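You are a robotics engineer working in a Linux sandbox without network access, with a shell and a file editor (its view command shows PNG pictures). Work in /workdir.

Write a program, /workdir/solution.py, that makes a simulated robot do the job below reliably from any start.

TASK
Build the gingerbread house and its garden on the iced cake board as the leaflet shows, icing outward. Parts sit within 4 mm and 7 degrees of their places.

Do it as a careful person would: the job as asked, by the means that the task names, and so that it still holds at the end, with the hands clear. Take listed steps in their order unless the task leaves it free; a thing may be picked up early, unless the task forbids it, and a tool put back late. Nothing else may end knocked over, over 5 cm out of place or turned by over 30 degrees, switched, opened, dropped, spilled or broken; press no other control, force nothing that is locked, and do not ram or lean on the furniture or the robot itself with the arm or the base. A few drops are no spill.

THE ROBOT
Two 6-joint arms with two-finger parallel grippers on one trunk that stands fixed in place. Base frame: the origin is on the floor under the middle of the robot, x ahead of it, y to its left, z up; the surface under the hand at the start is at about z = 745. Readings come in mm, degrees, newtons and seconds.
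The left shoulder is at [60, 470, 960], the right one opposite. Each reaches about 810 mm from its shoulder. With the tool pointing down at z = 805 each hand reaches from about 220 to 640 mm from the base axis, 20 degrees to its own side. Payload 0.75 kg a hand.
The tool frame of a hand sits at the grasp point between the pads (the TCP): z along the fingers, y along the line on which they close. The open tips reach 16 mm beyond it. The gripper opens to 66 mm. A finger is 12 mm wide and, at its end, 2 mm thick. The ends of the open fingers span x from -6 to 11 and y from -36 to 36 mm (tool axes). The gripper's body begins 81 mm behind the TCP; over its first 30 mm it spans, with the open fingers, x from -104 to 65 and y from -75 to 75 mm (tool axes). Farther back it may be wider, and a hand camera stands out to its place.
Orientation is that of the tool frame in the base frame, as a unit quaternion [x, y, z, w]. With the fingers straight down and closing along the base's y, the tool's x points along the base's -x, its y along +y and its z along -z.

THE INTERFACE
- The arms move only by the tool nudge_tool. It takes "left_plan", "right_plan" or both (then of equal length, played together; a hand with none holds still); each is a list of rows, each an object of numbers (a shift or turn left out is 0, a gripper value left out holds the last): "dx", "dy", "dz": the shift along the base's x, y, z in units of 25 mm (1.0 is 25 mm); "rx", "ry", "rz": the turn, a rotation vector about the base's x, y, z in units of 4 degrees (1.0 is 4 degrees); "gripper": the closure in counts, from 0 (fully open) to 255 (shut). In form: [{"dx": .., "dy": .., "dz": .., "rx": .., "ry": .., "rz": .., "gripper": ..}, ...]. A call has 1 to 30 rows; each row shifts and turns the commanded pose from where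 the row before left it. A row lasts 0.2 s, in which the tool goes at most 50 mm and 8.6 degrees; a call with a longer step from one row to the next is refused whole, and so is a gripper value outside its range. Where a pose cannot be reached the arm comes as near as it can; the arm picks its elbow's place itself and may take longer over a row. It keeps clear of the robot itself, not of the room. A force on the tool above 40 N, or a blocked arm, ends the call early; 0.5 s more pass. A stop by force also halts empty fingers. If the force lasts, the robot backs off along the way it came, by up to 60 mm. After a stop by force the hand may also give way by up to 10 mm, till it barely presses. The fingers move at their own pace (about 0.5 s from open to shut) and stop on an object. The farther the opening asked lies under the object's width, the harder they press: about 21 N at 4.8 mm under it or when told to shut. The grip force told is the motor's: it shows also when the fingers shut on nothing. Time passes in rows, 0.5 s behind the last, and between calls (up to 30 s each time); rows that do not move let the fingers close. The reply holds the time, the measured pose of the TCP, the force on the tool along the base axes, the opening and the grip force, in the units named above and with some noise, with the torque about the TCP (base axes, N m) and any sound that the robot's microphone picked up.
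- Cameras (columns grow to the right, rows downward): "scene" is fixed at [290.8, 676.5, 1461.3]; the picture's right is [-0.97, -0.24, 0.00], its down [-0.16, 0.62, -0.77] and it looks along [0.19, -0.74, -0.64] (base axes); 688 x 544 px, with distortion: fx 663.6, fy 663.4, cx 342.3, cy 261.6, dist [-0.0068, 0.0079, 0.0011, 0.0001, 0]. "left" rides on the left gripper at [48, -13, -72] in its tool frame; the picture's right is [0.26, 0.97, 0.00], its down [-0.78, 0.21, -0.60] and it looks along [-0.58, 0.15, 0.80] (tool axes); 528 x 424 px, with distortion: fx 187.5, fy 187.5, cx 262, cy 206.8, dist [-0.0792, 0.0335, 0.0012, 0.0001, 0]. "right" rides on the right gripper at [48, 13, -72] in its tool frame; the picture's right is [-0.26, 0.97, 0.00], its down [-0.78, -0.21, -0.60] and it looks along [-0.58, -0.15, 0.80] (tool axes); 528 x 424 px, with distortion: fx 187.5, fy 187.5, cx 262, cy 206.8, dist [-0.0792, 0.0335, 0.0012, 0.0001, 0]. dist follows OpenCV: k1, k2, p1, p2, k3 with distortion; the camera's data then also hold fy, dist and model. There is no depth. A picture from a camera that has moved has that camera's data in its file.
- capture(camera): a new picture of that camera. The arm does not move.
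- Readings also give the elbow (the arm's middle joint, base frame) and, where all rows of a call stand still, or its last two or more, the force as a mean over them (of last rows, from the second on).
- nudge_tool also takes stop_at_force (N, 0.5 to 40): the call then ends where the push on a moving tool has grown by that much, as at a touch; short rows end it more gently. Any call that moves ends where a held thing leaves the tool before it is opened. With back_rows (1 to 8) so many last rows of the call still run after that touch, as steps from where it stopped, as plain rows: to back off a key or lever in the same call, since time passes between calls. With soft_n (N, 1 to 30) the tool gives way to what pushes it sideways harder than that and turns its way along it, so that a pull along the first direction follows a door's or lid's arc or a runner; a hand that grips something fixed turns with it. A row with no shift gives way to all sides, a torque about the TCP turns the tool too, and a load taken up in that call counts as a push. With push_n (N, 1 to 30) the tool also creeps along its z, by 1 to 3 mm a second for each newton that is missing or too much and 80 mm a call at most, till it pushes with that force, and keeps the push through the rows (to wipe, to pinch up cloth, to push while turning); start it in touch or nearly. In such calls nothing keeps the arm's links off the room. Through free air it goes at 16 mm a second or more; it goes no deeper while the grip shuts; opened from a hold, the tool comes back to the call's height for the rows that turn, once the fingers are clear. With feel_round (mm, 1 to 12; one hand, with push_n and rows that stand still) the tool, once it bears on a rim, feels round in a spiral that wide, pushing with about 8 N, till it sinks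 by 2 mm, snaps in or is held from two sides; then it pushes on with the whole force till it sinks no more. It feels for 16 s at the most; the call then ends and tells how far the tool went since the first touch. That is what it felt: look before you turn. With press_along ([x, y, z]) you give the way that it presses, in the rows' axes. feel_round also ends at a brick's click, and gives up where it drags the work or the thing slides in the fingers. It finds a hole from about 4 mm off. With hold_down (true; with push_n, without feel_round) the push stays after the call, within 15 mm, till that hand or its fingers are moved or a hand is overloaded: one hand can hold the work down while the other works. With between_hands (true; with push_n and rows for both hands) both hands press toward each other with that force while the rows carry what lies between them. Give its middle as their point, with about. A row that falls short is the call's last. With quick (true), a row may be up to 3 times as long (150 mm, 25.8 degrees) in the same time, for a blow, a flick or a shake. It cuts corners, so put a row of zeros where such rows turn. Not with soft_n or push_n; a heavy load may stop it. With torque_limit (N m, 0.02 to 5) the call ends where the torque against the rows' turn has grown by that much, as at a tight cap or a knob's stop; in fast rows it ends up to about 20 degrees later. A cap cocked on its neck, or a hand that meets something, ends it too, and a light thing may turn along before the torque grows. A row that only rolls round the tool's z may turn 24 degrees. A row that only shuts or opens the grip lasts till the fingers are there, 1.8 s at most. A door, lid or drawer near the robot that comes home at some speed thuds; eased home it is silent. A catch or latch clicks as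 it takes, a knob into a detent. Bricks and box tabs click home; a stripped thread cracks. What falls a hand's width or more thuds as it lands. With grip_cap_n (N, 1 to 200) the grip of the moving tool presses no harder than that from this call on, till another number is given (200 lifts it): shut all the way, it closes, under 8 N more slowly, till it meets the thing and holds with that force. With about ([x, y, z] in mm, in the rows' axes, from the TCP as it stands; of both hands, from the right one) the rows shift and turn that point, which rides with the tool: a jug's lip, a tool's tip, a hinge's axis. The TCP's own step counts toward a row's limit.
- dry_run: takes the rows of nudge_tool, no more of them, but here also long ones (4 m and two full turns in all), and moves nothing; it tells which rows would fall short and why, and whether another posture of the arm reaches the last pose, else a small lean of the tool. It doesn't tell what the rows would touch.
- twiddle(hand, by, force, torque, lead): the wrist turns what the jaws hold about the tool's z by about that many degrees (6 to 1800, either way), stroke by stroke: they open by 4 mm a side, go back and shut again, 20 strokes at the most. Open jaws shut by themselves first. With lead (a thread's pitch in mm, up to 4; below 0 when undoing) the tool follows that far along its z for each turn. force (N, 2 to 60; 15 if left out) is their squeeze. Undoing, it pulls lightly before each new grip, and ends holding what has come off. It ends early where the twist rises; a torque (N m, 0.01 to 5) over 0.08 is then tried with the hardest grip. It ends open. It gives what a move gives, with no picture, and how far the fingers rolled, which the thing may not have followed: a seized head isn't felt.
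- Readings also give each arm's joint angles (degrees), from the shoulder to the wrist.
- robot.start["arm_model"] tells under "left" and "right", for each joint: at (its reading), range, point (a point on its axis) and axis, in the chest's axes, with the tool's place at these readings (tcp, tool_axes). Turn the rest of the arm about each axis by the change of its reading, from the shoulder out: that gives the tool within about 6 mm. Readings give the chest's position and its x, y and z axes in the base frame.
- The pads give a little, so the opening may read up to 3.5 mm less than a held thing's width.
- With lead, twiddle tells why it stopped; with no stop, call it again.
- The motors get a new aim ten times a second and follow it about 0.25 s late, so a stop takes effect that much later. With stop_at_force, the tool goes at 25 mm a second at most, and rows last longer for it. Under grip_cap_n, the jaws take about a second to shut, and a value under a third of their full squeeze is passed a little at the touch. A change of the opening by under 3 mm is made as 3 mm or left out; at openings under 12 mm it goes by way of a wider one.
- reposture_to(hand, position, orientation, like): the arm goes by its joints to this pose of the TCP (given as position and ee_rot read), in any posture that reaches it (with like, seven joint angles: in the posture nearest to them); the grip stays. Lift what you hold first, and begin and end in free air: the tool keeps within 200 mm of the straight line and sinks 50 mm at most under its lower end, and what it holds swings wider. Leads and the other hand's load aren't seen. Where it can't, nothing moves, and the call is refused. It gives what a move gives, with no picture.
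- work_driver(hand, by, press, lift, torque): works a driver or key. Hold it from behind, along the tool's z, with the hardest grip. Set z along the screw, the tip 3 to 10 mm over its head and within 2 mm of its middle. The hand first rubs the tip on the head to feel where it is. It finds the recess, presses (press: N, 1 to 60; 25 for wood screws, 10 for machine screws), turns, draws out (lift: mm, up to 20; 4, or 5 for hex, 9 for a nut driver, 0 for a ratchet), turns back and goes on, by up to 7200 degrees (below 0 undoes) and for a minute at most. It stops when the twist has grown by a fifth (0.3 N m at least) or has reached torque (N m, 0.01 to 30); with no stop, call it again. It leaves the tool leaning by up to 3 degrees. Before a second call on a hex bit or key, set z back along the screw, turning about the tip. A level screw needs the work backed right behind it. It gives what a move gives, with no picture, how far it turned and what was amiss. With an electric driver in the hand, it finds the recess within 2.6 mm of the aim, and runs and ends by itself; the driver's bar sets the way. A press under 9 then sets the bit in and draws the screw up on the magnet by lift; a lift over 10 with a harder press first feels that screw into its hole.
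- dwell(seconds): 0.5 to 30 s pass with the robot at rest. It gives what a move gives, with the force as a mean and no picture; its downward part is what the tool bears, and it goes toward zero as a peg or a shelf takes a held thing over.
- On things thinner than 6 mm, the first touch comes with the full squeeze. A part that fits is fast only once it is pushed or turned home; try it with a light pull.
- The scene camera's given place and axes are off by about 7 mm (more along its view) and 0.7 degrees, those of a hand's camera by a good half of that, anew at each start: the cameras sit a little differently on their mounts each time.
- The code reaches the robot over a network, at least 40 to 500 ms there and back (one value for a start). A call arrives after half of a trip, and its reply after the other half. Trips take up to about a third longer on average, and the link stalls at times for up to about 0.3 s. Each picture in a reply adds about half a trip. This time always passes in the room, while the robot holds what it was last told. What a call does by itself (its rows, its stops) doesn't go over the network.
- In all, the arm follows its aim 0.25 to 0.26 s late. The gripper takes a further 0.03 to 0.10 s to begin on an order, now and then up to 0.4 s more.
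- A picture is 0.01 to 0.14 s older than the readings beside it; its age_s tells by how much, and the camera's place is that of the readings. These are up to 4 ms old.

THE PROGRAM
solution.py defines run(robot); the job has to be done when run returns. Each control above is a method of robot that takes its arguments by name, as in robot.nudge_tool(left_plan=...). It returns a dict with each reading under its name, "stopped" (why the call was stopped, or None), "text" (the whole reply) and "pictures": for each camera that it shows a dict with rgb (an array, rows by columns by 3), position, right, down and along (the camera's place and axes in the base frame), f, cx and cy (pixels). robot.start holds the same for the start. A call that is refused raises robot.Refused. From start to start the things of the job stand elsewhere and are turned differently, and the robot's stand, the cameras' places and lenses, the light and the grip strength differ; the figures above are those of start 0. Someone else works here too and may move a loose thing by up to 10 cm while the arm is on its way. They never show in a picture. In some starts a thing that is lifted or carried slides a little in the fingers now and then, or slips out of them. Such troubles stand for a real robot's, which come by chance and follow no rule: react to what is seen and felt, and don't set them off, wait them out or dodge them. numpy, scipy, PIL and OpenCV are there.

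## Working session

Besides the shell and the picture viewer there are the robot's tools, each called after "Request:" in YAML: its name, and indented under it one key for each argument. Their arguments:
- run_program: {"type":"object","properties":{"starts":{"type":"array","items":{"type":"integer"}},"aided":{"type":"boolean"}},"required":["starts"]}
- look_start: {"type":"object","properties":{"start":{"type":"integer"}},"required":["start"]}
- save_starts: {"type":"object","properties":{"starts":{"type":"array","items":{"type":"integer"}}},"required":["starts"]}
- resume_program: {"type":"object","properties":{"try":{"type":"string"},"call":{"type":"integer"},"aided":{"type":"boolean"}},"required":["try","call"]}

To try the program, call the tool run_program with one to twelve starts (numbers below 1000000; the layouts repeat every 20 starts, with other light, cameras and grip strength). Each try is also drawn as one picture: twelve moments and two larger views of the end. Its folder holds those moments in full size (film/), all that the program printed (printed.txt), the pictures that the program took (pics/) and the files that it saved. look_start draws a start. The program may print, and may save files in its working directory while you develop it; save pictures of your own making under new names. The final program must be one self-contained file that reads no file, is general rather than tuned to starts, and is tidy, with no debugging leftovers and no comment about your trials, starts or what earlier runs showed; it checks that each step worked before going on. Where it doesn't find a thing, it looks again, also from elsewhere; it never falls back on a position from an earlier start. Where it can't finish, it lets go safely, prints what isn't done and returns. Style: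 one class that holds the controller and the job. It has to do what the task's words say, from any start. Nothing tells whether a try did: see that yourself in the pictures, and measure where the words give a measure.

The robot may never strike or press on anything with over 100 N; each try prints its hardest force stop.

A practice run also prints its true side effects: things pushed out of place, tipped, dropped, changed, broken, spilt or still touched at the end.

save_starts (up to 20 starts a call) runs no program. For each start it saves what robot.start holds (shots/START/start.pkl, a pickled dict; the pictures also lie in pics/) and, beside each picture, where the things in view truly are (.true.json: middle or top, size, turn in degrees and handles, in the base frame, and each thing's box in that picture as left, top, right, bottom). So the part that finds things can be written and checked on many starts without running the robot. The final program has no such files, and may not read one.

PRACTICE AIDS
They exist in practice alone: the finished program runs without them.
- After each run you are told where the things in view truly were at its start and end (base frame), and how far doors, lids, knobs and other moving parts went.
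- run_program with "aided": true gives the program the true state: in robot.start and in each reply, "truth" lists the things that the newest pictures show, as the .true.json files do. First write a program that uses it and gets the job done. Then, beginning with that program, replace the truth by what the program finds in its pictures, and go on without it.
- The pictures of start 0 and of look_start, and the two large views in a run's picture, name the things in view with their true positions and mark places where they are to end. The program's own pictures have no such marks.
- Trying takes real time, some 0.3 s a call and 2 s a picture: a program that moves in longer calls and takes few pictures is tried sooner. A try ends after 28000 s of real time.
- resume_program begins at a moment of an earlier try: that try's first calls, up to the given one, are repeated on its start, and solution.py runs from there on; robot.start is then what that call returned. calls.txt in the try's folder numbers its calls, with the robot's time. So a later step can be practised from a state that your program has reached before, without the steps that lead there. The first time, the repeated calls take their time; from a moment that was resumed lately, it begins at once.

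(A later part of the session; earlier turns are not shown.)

```bash
cd /workdir && ls && wc -l src/*
```

```text
F.pkl
_all.py
at.py
boot.py
build.py
cases.py
col.pkl
col.py
colp.py
cs
dev.py
e1.py
e2.py
e3.py
e4.py
e5.py
e6.py
e7.py
e8.py
ed.py
ev.py
ex_head.py
exp.py
fa.py
fake.py
fall.sh
fl.py
fo.py
fo2.py
fr.py
fr2.py
fr3.py
fr4.py
fr5.py
fr6.py
fv.py
hooks.py
kin.py
kn.py
lf.pkl
lg.sh
lib.py
mont.py
o1.txt
o2.txt
old
pics
pl.py
poses.pkl
re1.py
runs
shapefit.py
shots
sl.py
solution.py
src
st.py
start0
su.py
t1.py
t10.py
t11.py
t12.py
t13.py
t14.py
t15.py
t16.py
t17.py
t18.py
t19.py
t2.py
t20.py
t21.py
t22.py
t23.py
t24.py
t25.py
t26.py
t27.py
t28.py
t29.py
t3.py
t30.py
t31.py
t32.py
t33.py
t34.py
t35.py
t36.py
t37.py
t4.py
t40.py
t41.py
t42.py
t43.py
t44.py
t45.py
t46.py
t47.py
t48.py
t49.py
t5.py
t50.py
t51.py
t52.py
t53.py
t54.py
t55.py
t6.py
t7.py
t8.py
t9.py
top.py
v
vw.py
   136 src/a_geom.py
   246 src/b_shapes.py
   146 src/bb_parts.py
    53 src/bc_robot.py
    57 src/c_vision.py
   137 src/cc_belief.py
   241 src/d_fit.py
    94 src/e_find.py
   299 src/f_plan.py
   105 src/fb_route.py
   498 src/g_robot.py
   565 src/h_job.py
  2577 total
```

```bash
cd /workdir && cat src/h_job.py
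```

```text
    # ---- handling

    def holder(self, part):
        return next((arm for arm in self.arms.values() if arm.held is part), None)

    def company(self, part, reach):
        """The part and the things near it."""
        middle = apply(world(part), part.form.middle)
        return [part] + [body for body in self.bodies if body.known and body is not part and body.form is not LEAFLET
                         and not self.holder(body) and box_distance(body.form.box, apply(inv(world(body)), middle)) < reach]

    def confirm(self, arm, part):
        """Looks at a part and its neighbours; one that is not seen where it was is missing."""
        if self.holder(part):
            if self.check_hold(self.holder(part), helpers=[arm]) is False:
                raise Setback(f"the {part.name} is not seen in the fingers")
            return
        bodies = self.company(part, 40)
        verdicts = self.look(arm, bodies)
        if verdicts[0] is False:
            self.lose(next((body for body, found in zip(bodies, verdicts) if body is part.parent and found is False), part))
            raise Setback(f"the {part.name} is not where it was")

    def leave(self, arm):
        """Takes the hand out of a tight spot by the way that it came."""
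        exit_, arm.exit = arm.exit, None
        if exit_ is not None:
            self.glide(arm, exit_, free=not arm.held)
            self.rest(arm)

    def let_go(self, arm):
        arm.held = None
        self.set_gap(arm, arm.grasp.width + PLAY)
        arm.exit = backed(world(arm.tool), arm.grasp.depth + 16)
        self.leave(arm)

    def grips(self, arm):
        return max(arm.grasp.width - 5, 1.5) < arm.gap < arm.grasp.width + 3

    def reach_for(self, arm, part, option, grip, press=0.0):
        """Brings the open fingers round a part, by sight, and shuts them on it."""
        def tool(back):
            return backed(world(part) @ option.G, back)

        pinch, standoff = [apply(option.G, PINCH)], option.depth + 14
        if doubt(self.belief, part, arm.tool, pinch) > 3:
            self.watch(arm, self.company(part, 40), arm.tool, pinch, good=1.5)
            self.confirm(arm, part)
        self.travel(arm, angles_for(arm, tool(standoff + 6)), option.width + PLAY, self.holder(part) is None)
        self.confirm(arm, part)
        arm.grasp, arm.exit, W = option, tool(standoff + 6), gauge(tool(0), [PINCH])
        self.settle(arm, tool(standoff), W, 1.8)
        self.glide(arm, tool(0))
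        self.settle(arm, tool(0), W, 1.1)
        if press:
            self.inch(arm, shifted(tool(0), -Z * press), W, free=False)
        self.set_gap(arm, 0, grip)
        if not self.grips(arm):
            self.let_go(arm)
            raise Setback(f"the fingers missed the {part.name}")

    def take_over(self, arm, part):
        """Notes that a part now rides with the arm, centred and squared up by its fingers."""
        H = inv(world(arm.tool)) @ world(part)
        by_faces = part.form.slabs and abs(H[1, 1]) > 0.7
        if by_faces:
            H = pose(PINCH) @ pose(R=rot(np.cross(H[:3, 1], Y) * np.sign(H[1, 1]))) @ pose(-PINCH) @ H
        middle = apply(H, part.kind.centre if part.form is LOLLIPOP else apply(inv(H), PINCH) * (X + Z if by_faces else Z))
        if not self.holder(part):
            part.haunts = [(part.parent, part.T)]
        set_frame(self.belief, part, shifted(H, -Y * middle[1]), six(1.0, 1.5), arm.tool)
        arm.held, arm.taken, arm.tries = part, part.T, 0

    def check_grasp(self, arm):
        """Calls for a new plan if the part has slid or turned too far in the fingers."""
        shift, turn = apart(inv(arm.held.T), arm.grasp.G)
        if shift > 7 or turn > 9 * DEG:
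            arm.grasp.G = inv(arm.held.T)
            raise Setback(f"the {arm.held.name} has slid in the fingers")

    def check_hold(self, arm, bodies=(), helpers=()):
        """Sees how the part lies in the fingers now, and where some other things are; tells whether the part was found."""
        if not self.grips(arm):
            raise Setback(f"the {arm.held.name} has slipped out")
        loosen(self.belief, arm.held, six(0.6, 0.8))
        views = [self.picture(camera) for camera in (*helpers, arm, None)]
        for view in views:
            self.examine(view, bodies)
        return self.follow(views, arm.held)

    def pick(self, part, option):
        arm = self.arms[option.hand]
        part.misses += 1
        if part.misses > 3:
            self.lose(part)
            part.ghosts, part.haunts, part.misses = part.ghosts + [world(part)], [], 0
            raise Setback(f"that was not the {part.name}")
        self.reach_for(arm, part, option, part.kind.grip)
        self.take_over(arm, part)
        part.misses = 0
        start, arm.exit = world(part), shifted(world(arm.tool), option.way * option.rise)
        self.leave(arm)
        found = self.check_hold(arm, self.company(part, 80)[1:])
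        short = 20 if found is False else option.rise - (world(part) - start)[:3, 3] @ option.way
        if short > 8:
            self.glide(arm, shifted(world(arm.tool), option.way * short), free=False)

    def hand_over(self, part, option):
        giver, taker = self.holder(part), self.arms[option.hand]
        self.travel(giver, angles_for(giver, option.meeting @ inv(part.T)))
        self.check_hold(giver)
        self.reach_for(taker, part, option, part.kind.grip)
        self.take_over(taker, part)
        taker.exit = None
        self.let_go(giver)
        self.check_hold(taker, helpers=[giver])

    def set_down(self, part, option):
        """Lays a part down for the time being."""
        arm = self.holder(part)
        self.travel(arm, angles_for(arm, shifted(option.T, Z * 34) @ inv(part.T)))
        self.check_hold(arm, self.company(part, 120)[1:])
        arm.exit = world(arm.tool)
        self.glide(arm, shifted(option.T, Z * 4) @ inv(part.T))
        self.inch(arm, shifted(option.T, -Z) @ inv(part.T), free=False)
        hang(self.belief, part, None)
        loosen(self.belief, part, six(2, 4))
        self.let_go(arm)

    def standing(self, part, seat):
        """How high a part's keys stand above a seat on the board, how far aside (in the seat's axes), and its angle to the seat."""
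        D = inv(world(self.board) @ seat) @ world(part)
        D = min((D @ turn for turn in symmetries(part.kind)), key=lambda T: -np.trace(T))
        off, way = apply(D, part.kind.keys) - part.kind.keys, part.kind.way
        angle = np.linalg.norm(rotvec(D[:3, :3])) if part.form.slabs else np.arccos(min(D[2, 2], 1))
        return Record(height=np.mean(off @ way), top=np.max(off @ way), aside=off.mean(0) * (way == 0), angle=angle)

    def sits(self, part, seat, drop=0):
        stands = self.standing(part, seat)
        return -4 < stands.top - drop < 2.8 and np.linalg.norm(stands.aside) < (3 if part.form is STICK else 5) and stands.angle < 6 * DEG

    def over_seat(self, part, height, aside=0):
        """The tool's pose that holds a part at a height above its seat."""
        return world(self.board) @ part.seat @ pose(part.kind.way * height + aside) @ part.turn @ inv(part.T)

    def sight(self, part, base):
        """Sees anew, by all cameras, how a part stands to the board and to the parts in their places; tells whether it was found."""
        for body in base[1:]:
            if body.place is not None:
                set_frame(self.belief, body, body.place, six(0.7, 0.4), self.board)
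        loosen(self.belief, part, six(0.7, 1.0))
        loosen(self.belief, self.board, six([0.8, 0.8, 0.2], [0.05, 0.05, 0.4]))
        views = [self.picture(camera) for camera in (*self.arms.values(), None)]
        boards = [self.examine(view, base)[0] for view in views]
        if False in boards and True not in boards:
            self.lose(self.board)
            raise Setback("the board is not where it was")
        return self.follow(views, part)

    def sight_well(self, arm, part, base, anew):
        """Has the other hand's camera watch a part that the arm holds over its seat, from elsewhere if it sees too little."""
        way_in = [s for rise in (0, part.kind.clear) for s in hand_solids(arm.hand, self.over_seat(part, rise), 30)]
        verdicts = []
        loosen(self.belief, part, self.freedom(part) * 0.15)
        for again in range(3):
            self.watch(self.other(arm), [part] + base, self.board, part.kind.keys, way_in, anew=anew or again > 0)
            verdicts.append(self.sight(part, base))
            if verdicts[-1] and doubt(self.belief, part, self.board, part.kind.keys) < 1.1 + 0.5 * again:
                return
        if False in verdicts and True not in verdicts:
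            raise Setback(f"the {part.name} is not seen in the fingers")

    def lower(self, part, stop, aside, W):
        """Takes a part down to a height; where it is held back, it is pushed straight along its way. Tells whether it got there."""
        arm, kind, force = self.holder(part), part.kind, 0
        way = (world(self.board) @ part.seat)[:3, :3] @ kind.way
        while (before := self.standing(part, part.seat).height) > stop + 1:
            step = 1.5 if force else min(max(before - stop, 3), 8 if kind.engage + 8 < before < kind.clear - 5 else 4.5)
            give = yielding(arm, apply(world(part), kind.keys.mean(0)), -way * force)
            self.inch(arm, self.over_seat(part, before - step, aside), W, False, give)
            stands = self.standing(part, part.seat)
            if before - stands.height > 1.3:
                aside, force = stands.aside if force else aside, 0
            elif force >= kind.push or stands.height < 1.5:
                return False
            else:
                force += 2.5
        return True

    def put(self, part, option):
        """Lowers a part into its place under the eyes of all cameras, and lets it go there.
        Where it does not go in, it is tried wherever the place is then most likely to be."""
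        arm, kind, part.seat, part.turn = self.holder(part), part.kind, option.place, option.turn
        spotter, way = self.other(arm), (world(self.board) @ part.seat)[:3, :3] @ kind.way
        arm.tries += 1
        self.travel(arm, angles_for(arm, self.over_seat(part, kind.clear + 22)))
        base = [self.board] + [body for body in self.company(part, kind.clear + 90)[1:] if body.parent is self.board]
        arm.exit, part.haunts = world(arm.tool), [(self.board, part.seat)]
        self.check_hold(arm, base)
        guesses, down = SCATTER @ np.eye(3)[kind.way == 0], False
        for attempt in range(12):
            self.rest(arm)
            if not self.grips(arm):
                raise Setback(f"the {part.name} has slipped out")
            if attempt % 6 == 0 or self.sight(part, base) is False:
                self.sight_well(arm, part, base, attempt > 0)
                odds = (1 + np.sum(guesses ** 2, 1) / 4) ** -2
            if attempt and self.sits(part, part.seat, kind.drop):
                break
            self.check_grasp(arm)
            stands = self.standing(part, part.seat)
            hover = stands.height if attempt else kind.clear + 3
            if attempt and not down:
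                hover += 4.5
                odds = odds * (1 - 0.92 * np.exp(-np.sum(((guesses - stands.aside) / kind.play) ** 4, 1)))
                self.inch(arm, shifted(world(arm.tool), way * 5), free=False)
            chance = np.exp(-np.sum(((guesses[:, None] - guesses) / kind.play) ** 2, 2)) @ odds
            aside = guesses[np.argmax(chance)] if stands.height > kind.engage - 5 else 0
            W = gauge(world(arm.tool), apply(part.T, kind.keys), way)
            self.settle(arm, self.over_seat(part, hover, aside), W, 0.85 if hover < kind.engage + 12 else 1.2, hover > kind.clear)
            down = self.lower(part, kind.engage + 3.5 if hover > kind.engage + 12 else kind.drop or -3, aside, W)
        else:
            raise Setback(f"the {part.name} does not go in")
        if part.form is LOLLIPOP:
            self.settle(arm, self.over_seat(part, 0), gauge(world(arm.tool), [part.T[:3, 3]]), 0.8, False)
        hang(self.belief, part, self.board)
        part.T = shifted(part.T, -part.seat[:3, :3] @ kind.way * kind.drop)
        self.let_go(arm)
        self.check_seat(part, base, spotter)
        part.place = option.place

    def check_seat(self, part, base, spotter):
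        """Sees that a part still sits in its seat with the hand off it; where it seems not to, looks again from elsewhere."""
        for again in range(3):
            if again:
                self.watch(spotter, [part] + base, self.board, part.kind.keys, anew=True)
            loosen(self.belief, part, six(1.0, 1.2))
            found = self.sight(part, base)
            if (found or found is None and again) and self.sits(part, part.seat):
                return
        if found is False or self.standing(part, part.seat).height < -7:
            self.lose(part)
        raise Setback(f"the {part.name} does not sit in its place")

    def slide(self, body, goal):
        """Slides the empty board or a rack over the table to a pose."""
        for _ in range(4):
            start, (handle, grasps) = world(body), handle_grasps(body.form, self.rng)
            if arrived(start, goal):
                return
            end = between(start, goal, 125 / max(apart(start, goal)[0], 125))
            skew = np.abs(np.cross(grasps.lever @ start[:3, :3].T, unit(end[:3, 3] - start[:3, 3]))[:, 2])
            offers = [make_offer(arm, handle, grasps, start[None], Z, 0) for arm in self.arms.values()]
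            for offer in offers:
                offer.cost = offer.cost + strain(offer.arm, end @ grasps.G) + skew / 30
            things, fixed = crowd(self.solids([body]) + BOUNDS), crowd(self.solids(self.family(body)) + BOUNDS)
            options = [o for offer in offers for o in free_options(offer, things, 6) if slack(hand_solids(o.hand, end @ o.G, 30), fixed) > 0]
            if not options:
                raise Setback(f"no grasp slides the {body.name}")
            option = min(options, key=lambda o: o.cost)
            arm = self.arms[option.hand]
            self.reach_for(arm, body, option, 25, press=2.5)
            grasp = inv(world(body)) @ world(arm.tool)
            aim = shifted(end @ grasp, -Z * 1.5)
            self.glide(arm, aim, free=False)
            lag = (aim - world(arm.tool))[:3, 3] * (X + Y)
            self.inch(arm, shifted(aim, unit(lag) * min(np.linalg.norm(lag), 20)), free=False)
            self.rest(arm)
            moved = world(arm.tool) @ inv(grasp)
            body.T = flat(*moved[:2, 3], yaw_of(moved), start[2, 3])
            loosen(self.belief, body, six([5, 5, 0], [0, 0, 3]))
            self.let_go(arm)
            self.glide(arm, backed(world(arm.tool), 25), 15)
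            self.confirm(arm, body)

    # ---- planning

    def give_offers(self, kind, grasps, T, arms=None):
        """Each arm's offer to bring a part to its seat at pose T."""
< truncated lines 281-296 >
...d, it goes in front of the right arm."""
        kind, arm, turns, things = part.kind, self.holder(part), symmetries(part.kind), crowd(self.solids([part]) + BOUNDS)
        grasps = gathered(kind, [self.held_grasp(arm)]) if arm else sample_grasps(kind, self.rng, 25000)
        givers, takes, best = [arm], [None], None
        if not arm:
            usable = np.isfinite([offer.cost[0] for offer in self.take_offers(kind, grasps, world(part))])
            givers = list(itertools.compress(self.arms.values(), usable.any(1)))
            grasps = chosen(grasps, np.flatnonzero(usable.any(0))[:250])
            takes = self.take_offers(kind, grasps, world(part), arms=givers)
        onward = [(self.arms[hand], gathered(kind, [o for o in gives if o.hand == hand])) for hand in {o.hand for o in gives}]
        spots = []
        for T in resting_poses(kind, world(self.board), self.front, things, self.rng, keep_off) if givers else ():
            far = min(remoteness(giver.hand, T) for giver in givers) + min([remoteness(taker.hand, T) for taker, _ in onward] or [0])
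            if far < 3:
                offers = [make_offer(taker, kind, theirs, T @ turns, Z, 34) for taker, theirs in onward]
                spots.append((far, min([offer.cost.min() for offer in offers] or [np.hypot(*T[:2, 3] - (380, -260)) / 150]), T, offers))
        for _, cost, T, offers in sorted(spots, key=lambda spot: spot[0] + spot[1])[:70]:
            limit = cost_of(best)
            if cost < limit - 1.5 and offers:
                cost = min([o.cost for offer in offers for o in free_options(offer, later or things, 3, 25)] or [np.inf])
            for giver, take in zip(givers, takes) if cost < limit - 1.5 else ():
                lay = make_offer(giver, kind, grasps, T @ turns, Z, 34)
                plan = direct_options(take, lay, things, limit - cost) if take else cheapest([None, o] for o in free_options(lay, things, 3))
                if plan:
                    plan[-1].cost += cost
                    best = cheapest([best, plan])
        if best:
            vars(best[-1]).update(place=None, cost=best[-1].cost + STOPOVER_COST)
        return best

    def free_places(self, name):
        return [place for place in dict(STEPS)[name] if not any(part.place is place for part in self.parts(name))]

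    def plan(self, part, place, ahead=False):
        """Options that bring a part to a place on the board, or nearer to it: one to take it, and one for each grasp after that.
        Planned ahead, they are for the time when the part's step is due, except for those that only lay it down."""
        kind, board, arm, things = part.kind, world(self.board), self.holder(part), self.solids([part])
        if ahead:
            things = [s for s in things if s.body.parent is None] + others_built(board, part.name, place)
        things, grasps = crowd(things + BOUNDS), sample_grasps(kind, self.rng)
        gives = self.give_offers(kind, grasps, board @ place)
        if arm:
            held, takes = [self.held_grasp(arm)], []
            offer = self.give_offers(kind, gathered(kind, held), board @ place, [arm])[0]
            offer.cost += 3 * max(arm.tries - 1, 0)
            plan = cheapest([None, o] for o in free_options(offer, things))
        else:
            held, takes = [], self.take_offers(kind, grasps, world(part), part.parent is self.board)
            plan = cheapest(direct_options(take, give, things) for take, give in zip(takes, gives))
        if cost_of(plan) > 5.5 and (kind.form.slabs or kind.form is STICK):
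            takes, gives = ([o for offer in offers for o in free_options(offer, things, 120, 320, kind.form.radius / 4)] for offers in (takes, gives))
            plan = cheapest([plan, relay_options(self.arms, kind, held + takes, gives, things, self.rng)])
        elif cost_of(plan) > 5.5 and (not plan or part.stopovers < 4):
            gives = [o for offer in gives for o in free_options(offer, things)]
            plan = cheapest([plan, gives and self.stopover(part, [solid(BOARD, board)] * ahead, gives, things)])
            far_hand = max(HANDS, key=lambda hand: remoteness(hand, world(part)))
            if cost_of(plan) > 6.5 and any(o.hand == far_hand for o in gives):
                plan = self.stopover(part, (), as_options(sample_grasps(kind, self.rng, 40), far_hand)) or plan
        if plan and not hasattr(plan[-1], "place"):
            plan[-1].place, plan[-1].turn = place, inv(board @ place @ pose(kind.way * kind.drop)) @ plan[-1].T
        return plan

    def carry_out(self, part, plan):
        if not plan:
            raise Setback(f"no grasp brings the {part.name} to its place")
        if not self.holder(part):
            self.pick(part, plan[0])
        for option in plan[1:]:
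            arm = self.holder(part)
            self.check_grasp(arm)
            if option.hand != arm.hand:
                self.hand_over(part, option)
        part.stopovers += plan[-1].place is None
        if plan[-1].place is None:
            self.set_down(part, plan[-1])
        else:
            self.put(part, plan[-1])

    def access(self, board, name, place):
        """What it costs to give a part into a place last of its step, with the board at that pose and grasps to spare."""
        kind, built, costs = KINDS[name], crowd([solid(BOARD, board)] + others_built(board, name, place)), [12] * 3
        if id(place) not in self.studies:
            self.studies[id(place)] = sample_grasps(kind, self.rng, 1500 if kind.form.slabs else 600), {hand: {} for hand in HANDS}
        grasps, checked = self.studies[id(place)]
        for offer in self.give_offers(kind, grasps, board @ place):
            offer.checked = checked[offer.arm.hand]
            costs += [o.cost + 0.7 * (o.hand == "left") for o in free_options(offer, built, 4, 60, 15)]
        return sorted(costs)[:3] @ np.array([0.55, 0.3, 0.15])

    def room_for(self, body, goal):
        """How much room the other boards and racks, with what they bear, leave a thing on its way to a pose."""
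        fixed = [s for s in self.solids(self.family(body)) if not s.body.kind or s.body.parent]
        return slack(lane(body.form, world(body), goal)[1:], crowd(fixed + BOUNDS, -np.inf), 15)

    def working_pose(self):
        """A pose of the board, not far from its own, in which all places are within easy reach."""
        start, tasks = world(self.board), [(name, place) for name, places in STEPS[4:] for place in places]
        pulls = np.unique(np.linspace(0, max(start[0, 3] - self.front - 60, 0), 8))
        moves = itertools.product(-pulls, np.arange(-180, 181, 30), (0, -15, 15, -30, 30))
        best, least = start, np.inf
        for bother, x, y, turn in sorted((np.hypot(x, y) / 160 + abs(turn) / 30 + 0.6 * any((x, y, turn)), x, y, turn) for x, y, turn in moves):
            board, worst = shifted(start, (x, y, 0)) @ flat(0, 0, turn * DEG, 0), 0
            if bother + 0.8 > least:
                break
            room = self.room_for(self.board, board) if bother else 15
            bother += np.inf if room < 3 else (15 - room) / 20
            for task in list(tasks):
                if bother + worst >= least:
                    break
                cost = self.access(board, *task)
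                if cost > worst:
                    worst, tasks = cost, [task] + [other for other in tasks if other is not task]
            if bother + worst < least:
                best, least = board, bother + worst
        return best

    def reach_cost(self, part, move=0):
        grasps = sample_grasps(part.kind, self.rng, 800)
        return min(offer.cost.min() for offer in self.take_offers(part.kind, grasps, shifted(world(part), move)))

    def rack_pose(self, rack):
        """The nearest pose of a rack in which all that it bears is within easy reach."""
        start, parts = world(rack), self.family(rack)[1:]
        axis = start[:3, 1] * -np.sign(start[0, 1])
        for pull, way in itertools.product(range(25, 130, 15), (axis, -X)):
            goal = shifted(start, way * pull)
            if self.room_for(rack, goal) > 2 and all(self.reach_cost(part, way * (pull - 12)) < EASY for part in parts):
                return goal
        return start

    # ---- the job

    def clear(self, room, but=None):
        """Lays aside the loose sweets that take up some room."""
        for part in self.bodies:
            if part.kind and part.parent is None and part is not but and slack([solid(part.form, world(part), margin=10)], crowd(room, -np.inf)) < 0:
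                plan = self.stopover(part, room)
                if plan:
                    self.carry_out(part, plan)

    def fetch(self, body, goal):
        """Slides a thing to a pose, having laid aside the sweets that are in its way; tells whether it had to."""
        if arrived(world(body), goal):
            return False
        self.clear(lane(body.form, world(body), goal)[1:])
        self.slide(body, goal)
        return True

    def prepare(self):
        """Slides the empty board to where its places are within reach. Sweets that would have to be laid down on the way to their
        places are laid ready now, while nothing stands between the arms."""
        self.lay_down()
        while self.board_moves:
            self.board_goal = self.working_pose() if self.board_goal is None else self.board_goal
            moved = self.fetch(self.board, self.board_goal)
            self.board_goal, self.board_moves = None, (self.board_moves - 1) * moved
        for name, places in STEPS[7:]:
            for part, place in zip(self.parts(name), places):
                while part.stopovers < 3 and (plan := self.plan(part, place, ahead=True)) and plan[-1].place is None:
                    self.carry_out(part, plan)
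        self.prepared = True

    def free_hands(self):
        """Takes the hands out of tight spots after a setback, and notes what has left them."""
        for arm in self.arms.values():
            if arm.held and not self.grips(arm):
                self.lose(arm.held)
            if arm.exit is not None and not arm.held:
                self.set_gap(arm, arm.grasp.width + PLAY)
            self.leave(arm)

    def lay_down(self):
        """Empties the hands onto a free spot."""
        for part in [arm.held for arm in self.arms.values() if arm.held]:
            self.carry_out(part, self.stopover(part))

    def recover(self):
        """Frees the hands and finds what is missing. A sweet that will not go in is laid down, to be seen and taken anew."""
        self.free_hands()
        for part in [arm.held for arm in self.arms.values() if arm.held and arm.tries > 1 and not arm.held.form.slabs]:
            self.lay_down()
            self.lose(part)
        self.find_missing()

    def next_task(self):
        """The part and the place that are due, or None."""
        for name, places in STEPS:
            parts = self.parts(name)
            for part in parts:
                if part.place is None and part.parent is self.board:
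                    part.place = next((place for place in self.free_places(name) if self.sits(part, place)), None)
            free = self.free_places(name)
            if free:
                if len(free) > 1 and name not in self.orders:
                    self.orders[name] = max(free, key=lambda place: self.access(world(self.board), name, place))
                place = self.orders[name] if len(free) > 1 else free[0]
                ranks = [(not self.holder(part), part.parent is not self.board, part.parent is None and meant is not place, k)
                         for k, (part, meant) in enumerate(zip(parts, places)) if part.place is None]
                return parts[min(ranks)[-1]], place
        return None

    def inspect(self):
        """Looks the work over from several sides; a part that bears no other and is off its place is due again."""
        parts = self.family(self.board)[1:]
        points, weight, verdicts = np.array([apply(world(part), part.form.middle) for part in parts]), np.ones(len(parts)), []
        for part in parts:
            set_frame(self.belief, part, part.place, six(1.5, 2.0), self.board)
        for _ in range(3):
            view, seen = self.overlook(points, weight)
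            weight *= 1 - 0.85 * seen
            verdicts.append(self.examine(view, [self.board] + parts)[1:])
        for part, found in zip(parts, zip(*verdicts)):
            gone = False in found and True not in found
            if part.kind.colour in ("ginger", "green"):
                if gone or not self.sits(part, part.place):
                    print(f"The {part.name} may have shifted.")
            elif gone:
                self.lose(part)
            elif not self.sits(part, part.place):
                part.place = None

    def advance(self):
        """Does the next piece of the job; tells whether there was one."""
        self.recover()
        if not self.homes:
            self.homes = [(body, world(body)) for body in self.bodies if body.name.endswith("rack")]
            self.front = min(apply(s.T, s.form.balls[:, :3])[:, 0].min() for s in self.solids())
        if not self.prepared:
            self.prepare()
        task = self.next_task()
        if task:
            part, place = task
            if any(part.parent is rack for rack, _ in self.homes) and self.reach_cost(part) > EASY:
                self.fetch(part.parent, self.rack_pose(part.parent))
            if not self.holder(part):
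                self.clear([solid(part.form, world(self.board) @ place)], part)
            self.carry_out(part, self.plan(part, place))
            self.inspected = False
            return True
        for rack, home in self.homes:
            if apart(world(rack), home)[0] > 35:
                self.fetch(rack, home)
        if self.inspected:
            return False
        self.inspect()
        self.inspected = True
        return True

    def build(self):
        """Goes on with the job as long as it gets anywhere, and ends with the hands empty and clear."""
        most, patience = 0, PATIENCE
        while patience:
            try:
                if not self.advance():
                    break
            except Setback as setback:
                print(f"Setback: {setback}.")
            placed = sum(body.place is not None for body in self.bodies)
            most, patience = max(most, placed), PATIENCE if placed > most else patience - 1
        for action in [self.free_hands, self.lay_down] * 3 + [lambda arm=arm: self.retire(arm) for arm in self.arms.values()] * 2:
            try:
                action()
            except Setback as setback:
                print(f"Setback: {setback}.")
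        undone = [body.name for body in self.bodies if body.kind and body.place is None]
        print("Not in place: " + ", ".join(undone) + "." if undone else "The house and its garden are built.")


def run(robot):
    Builder(robot).build()
```

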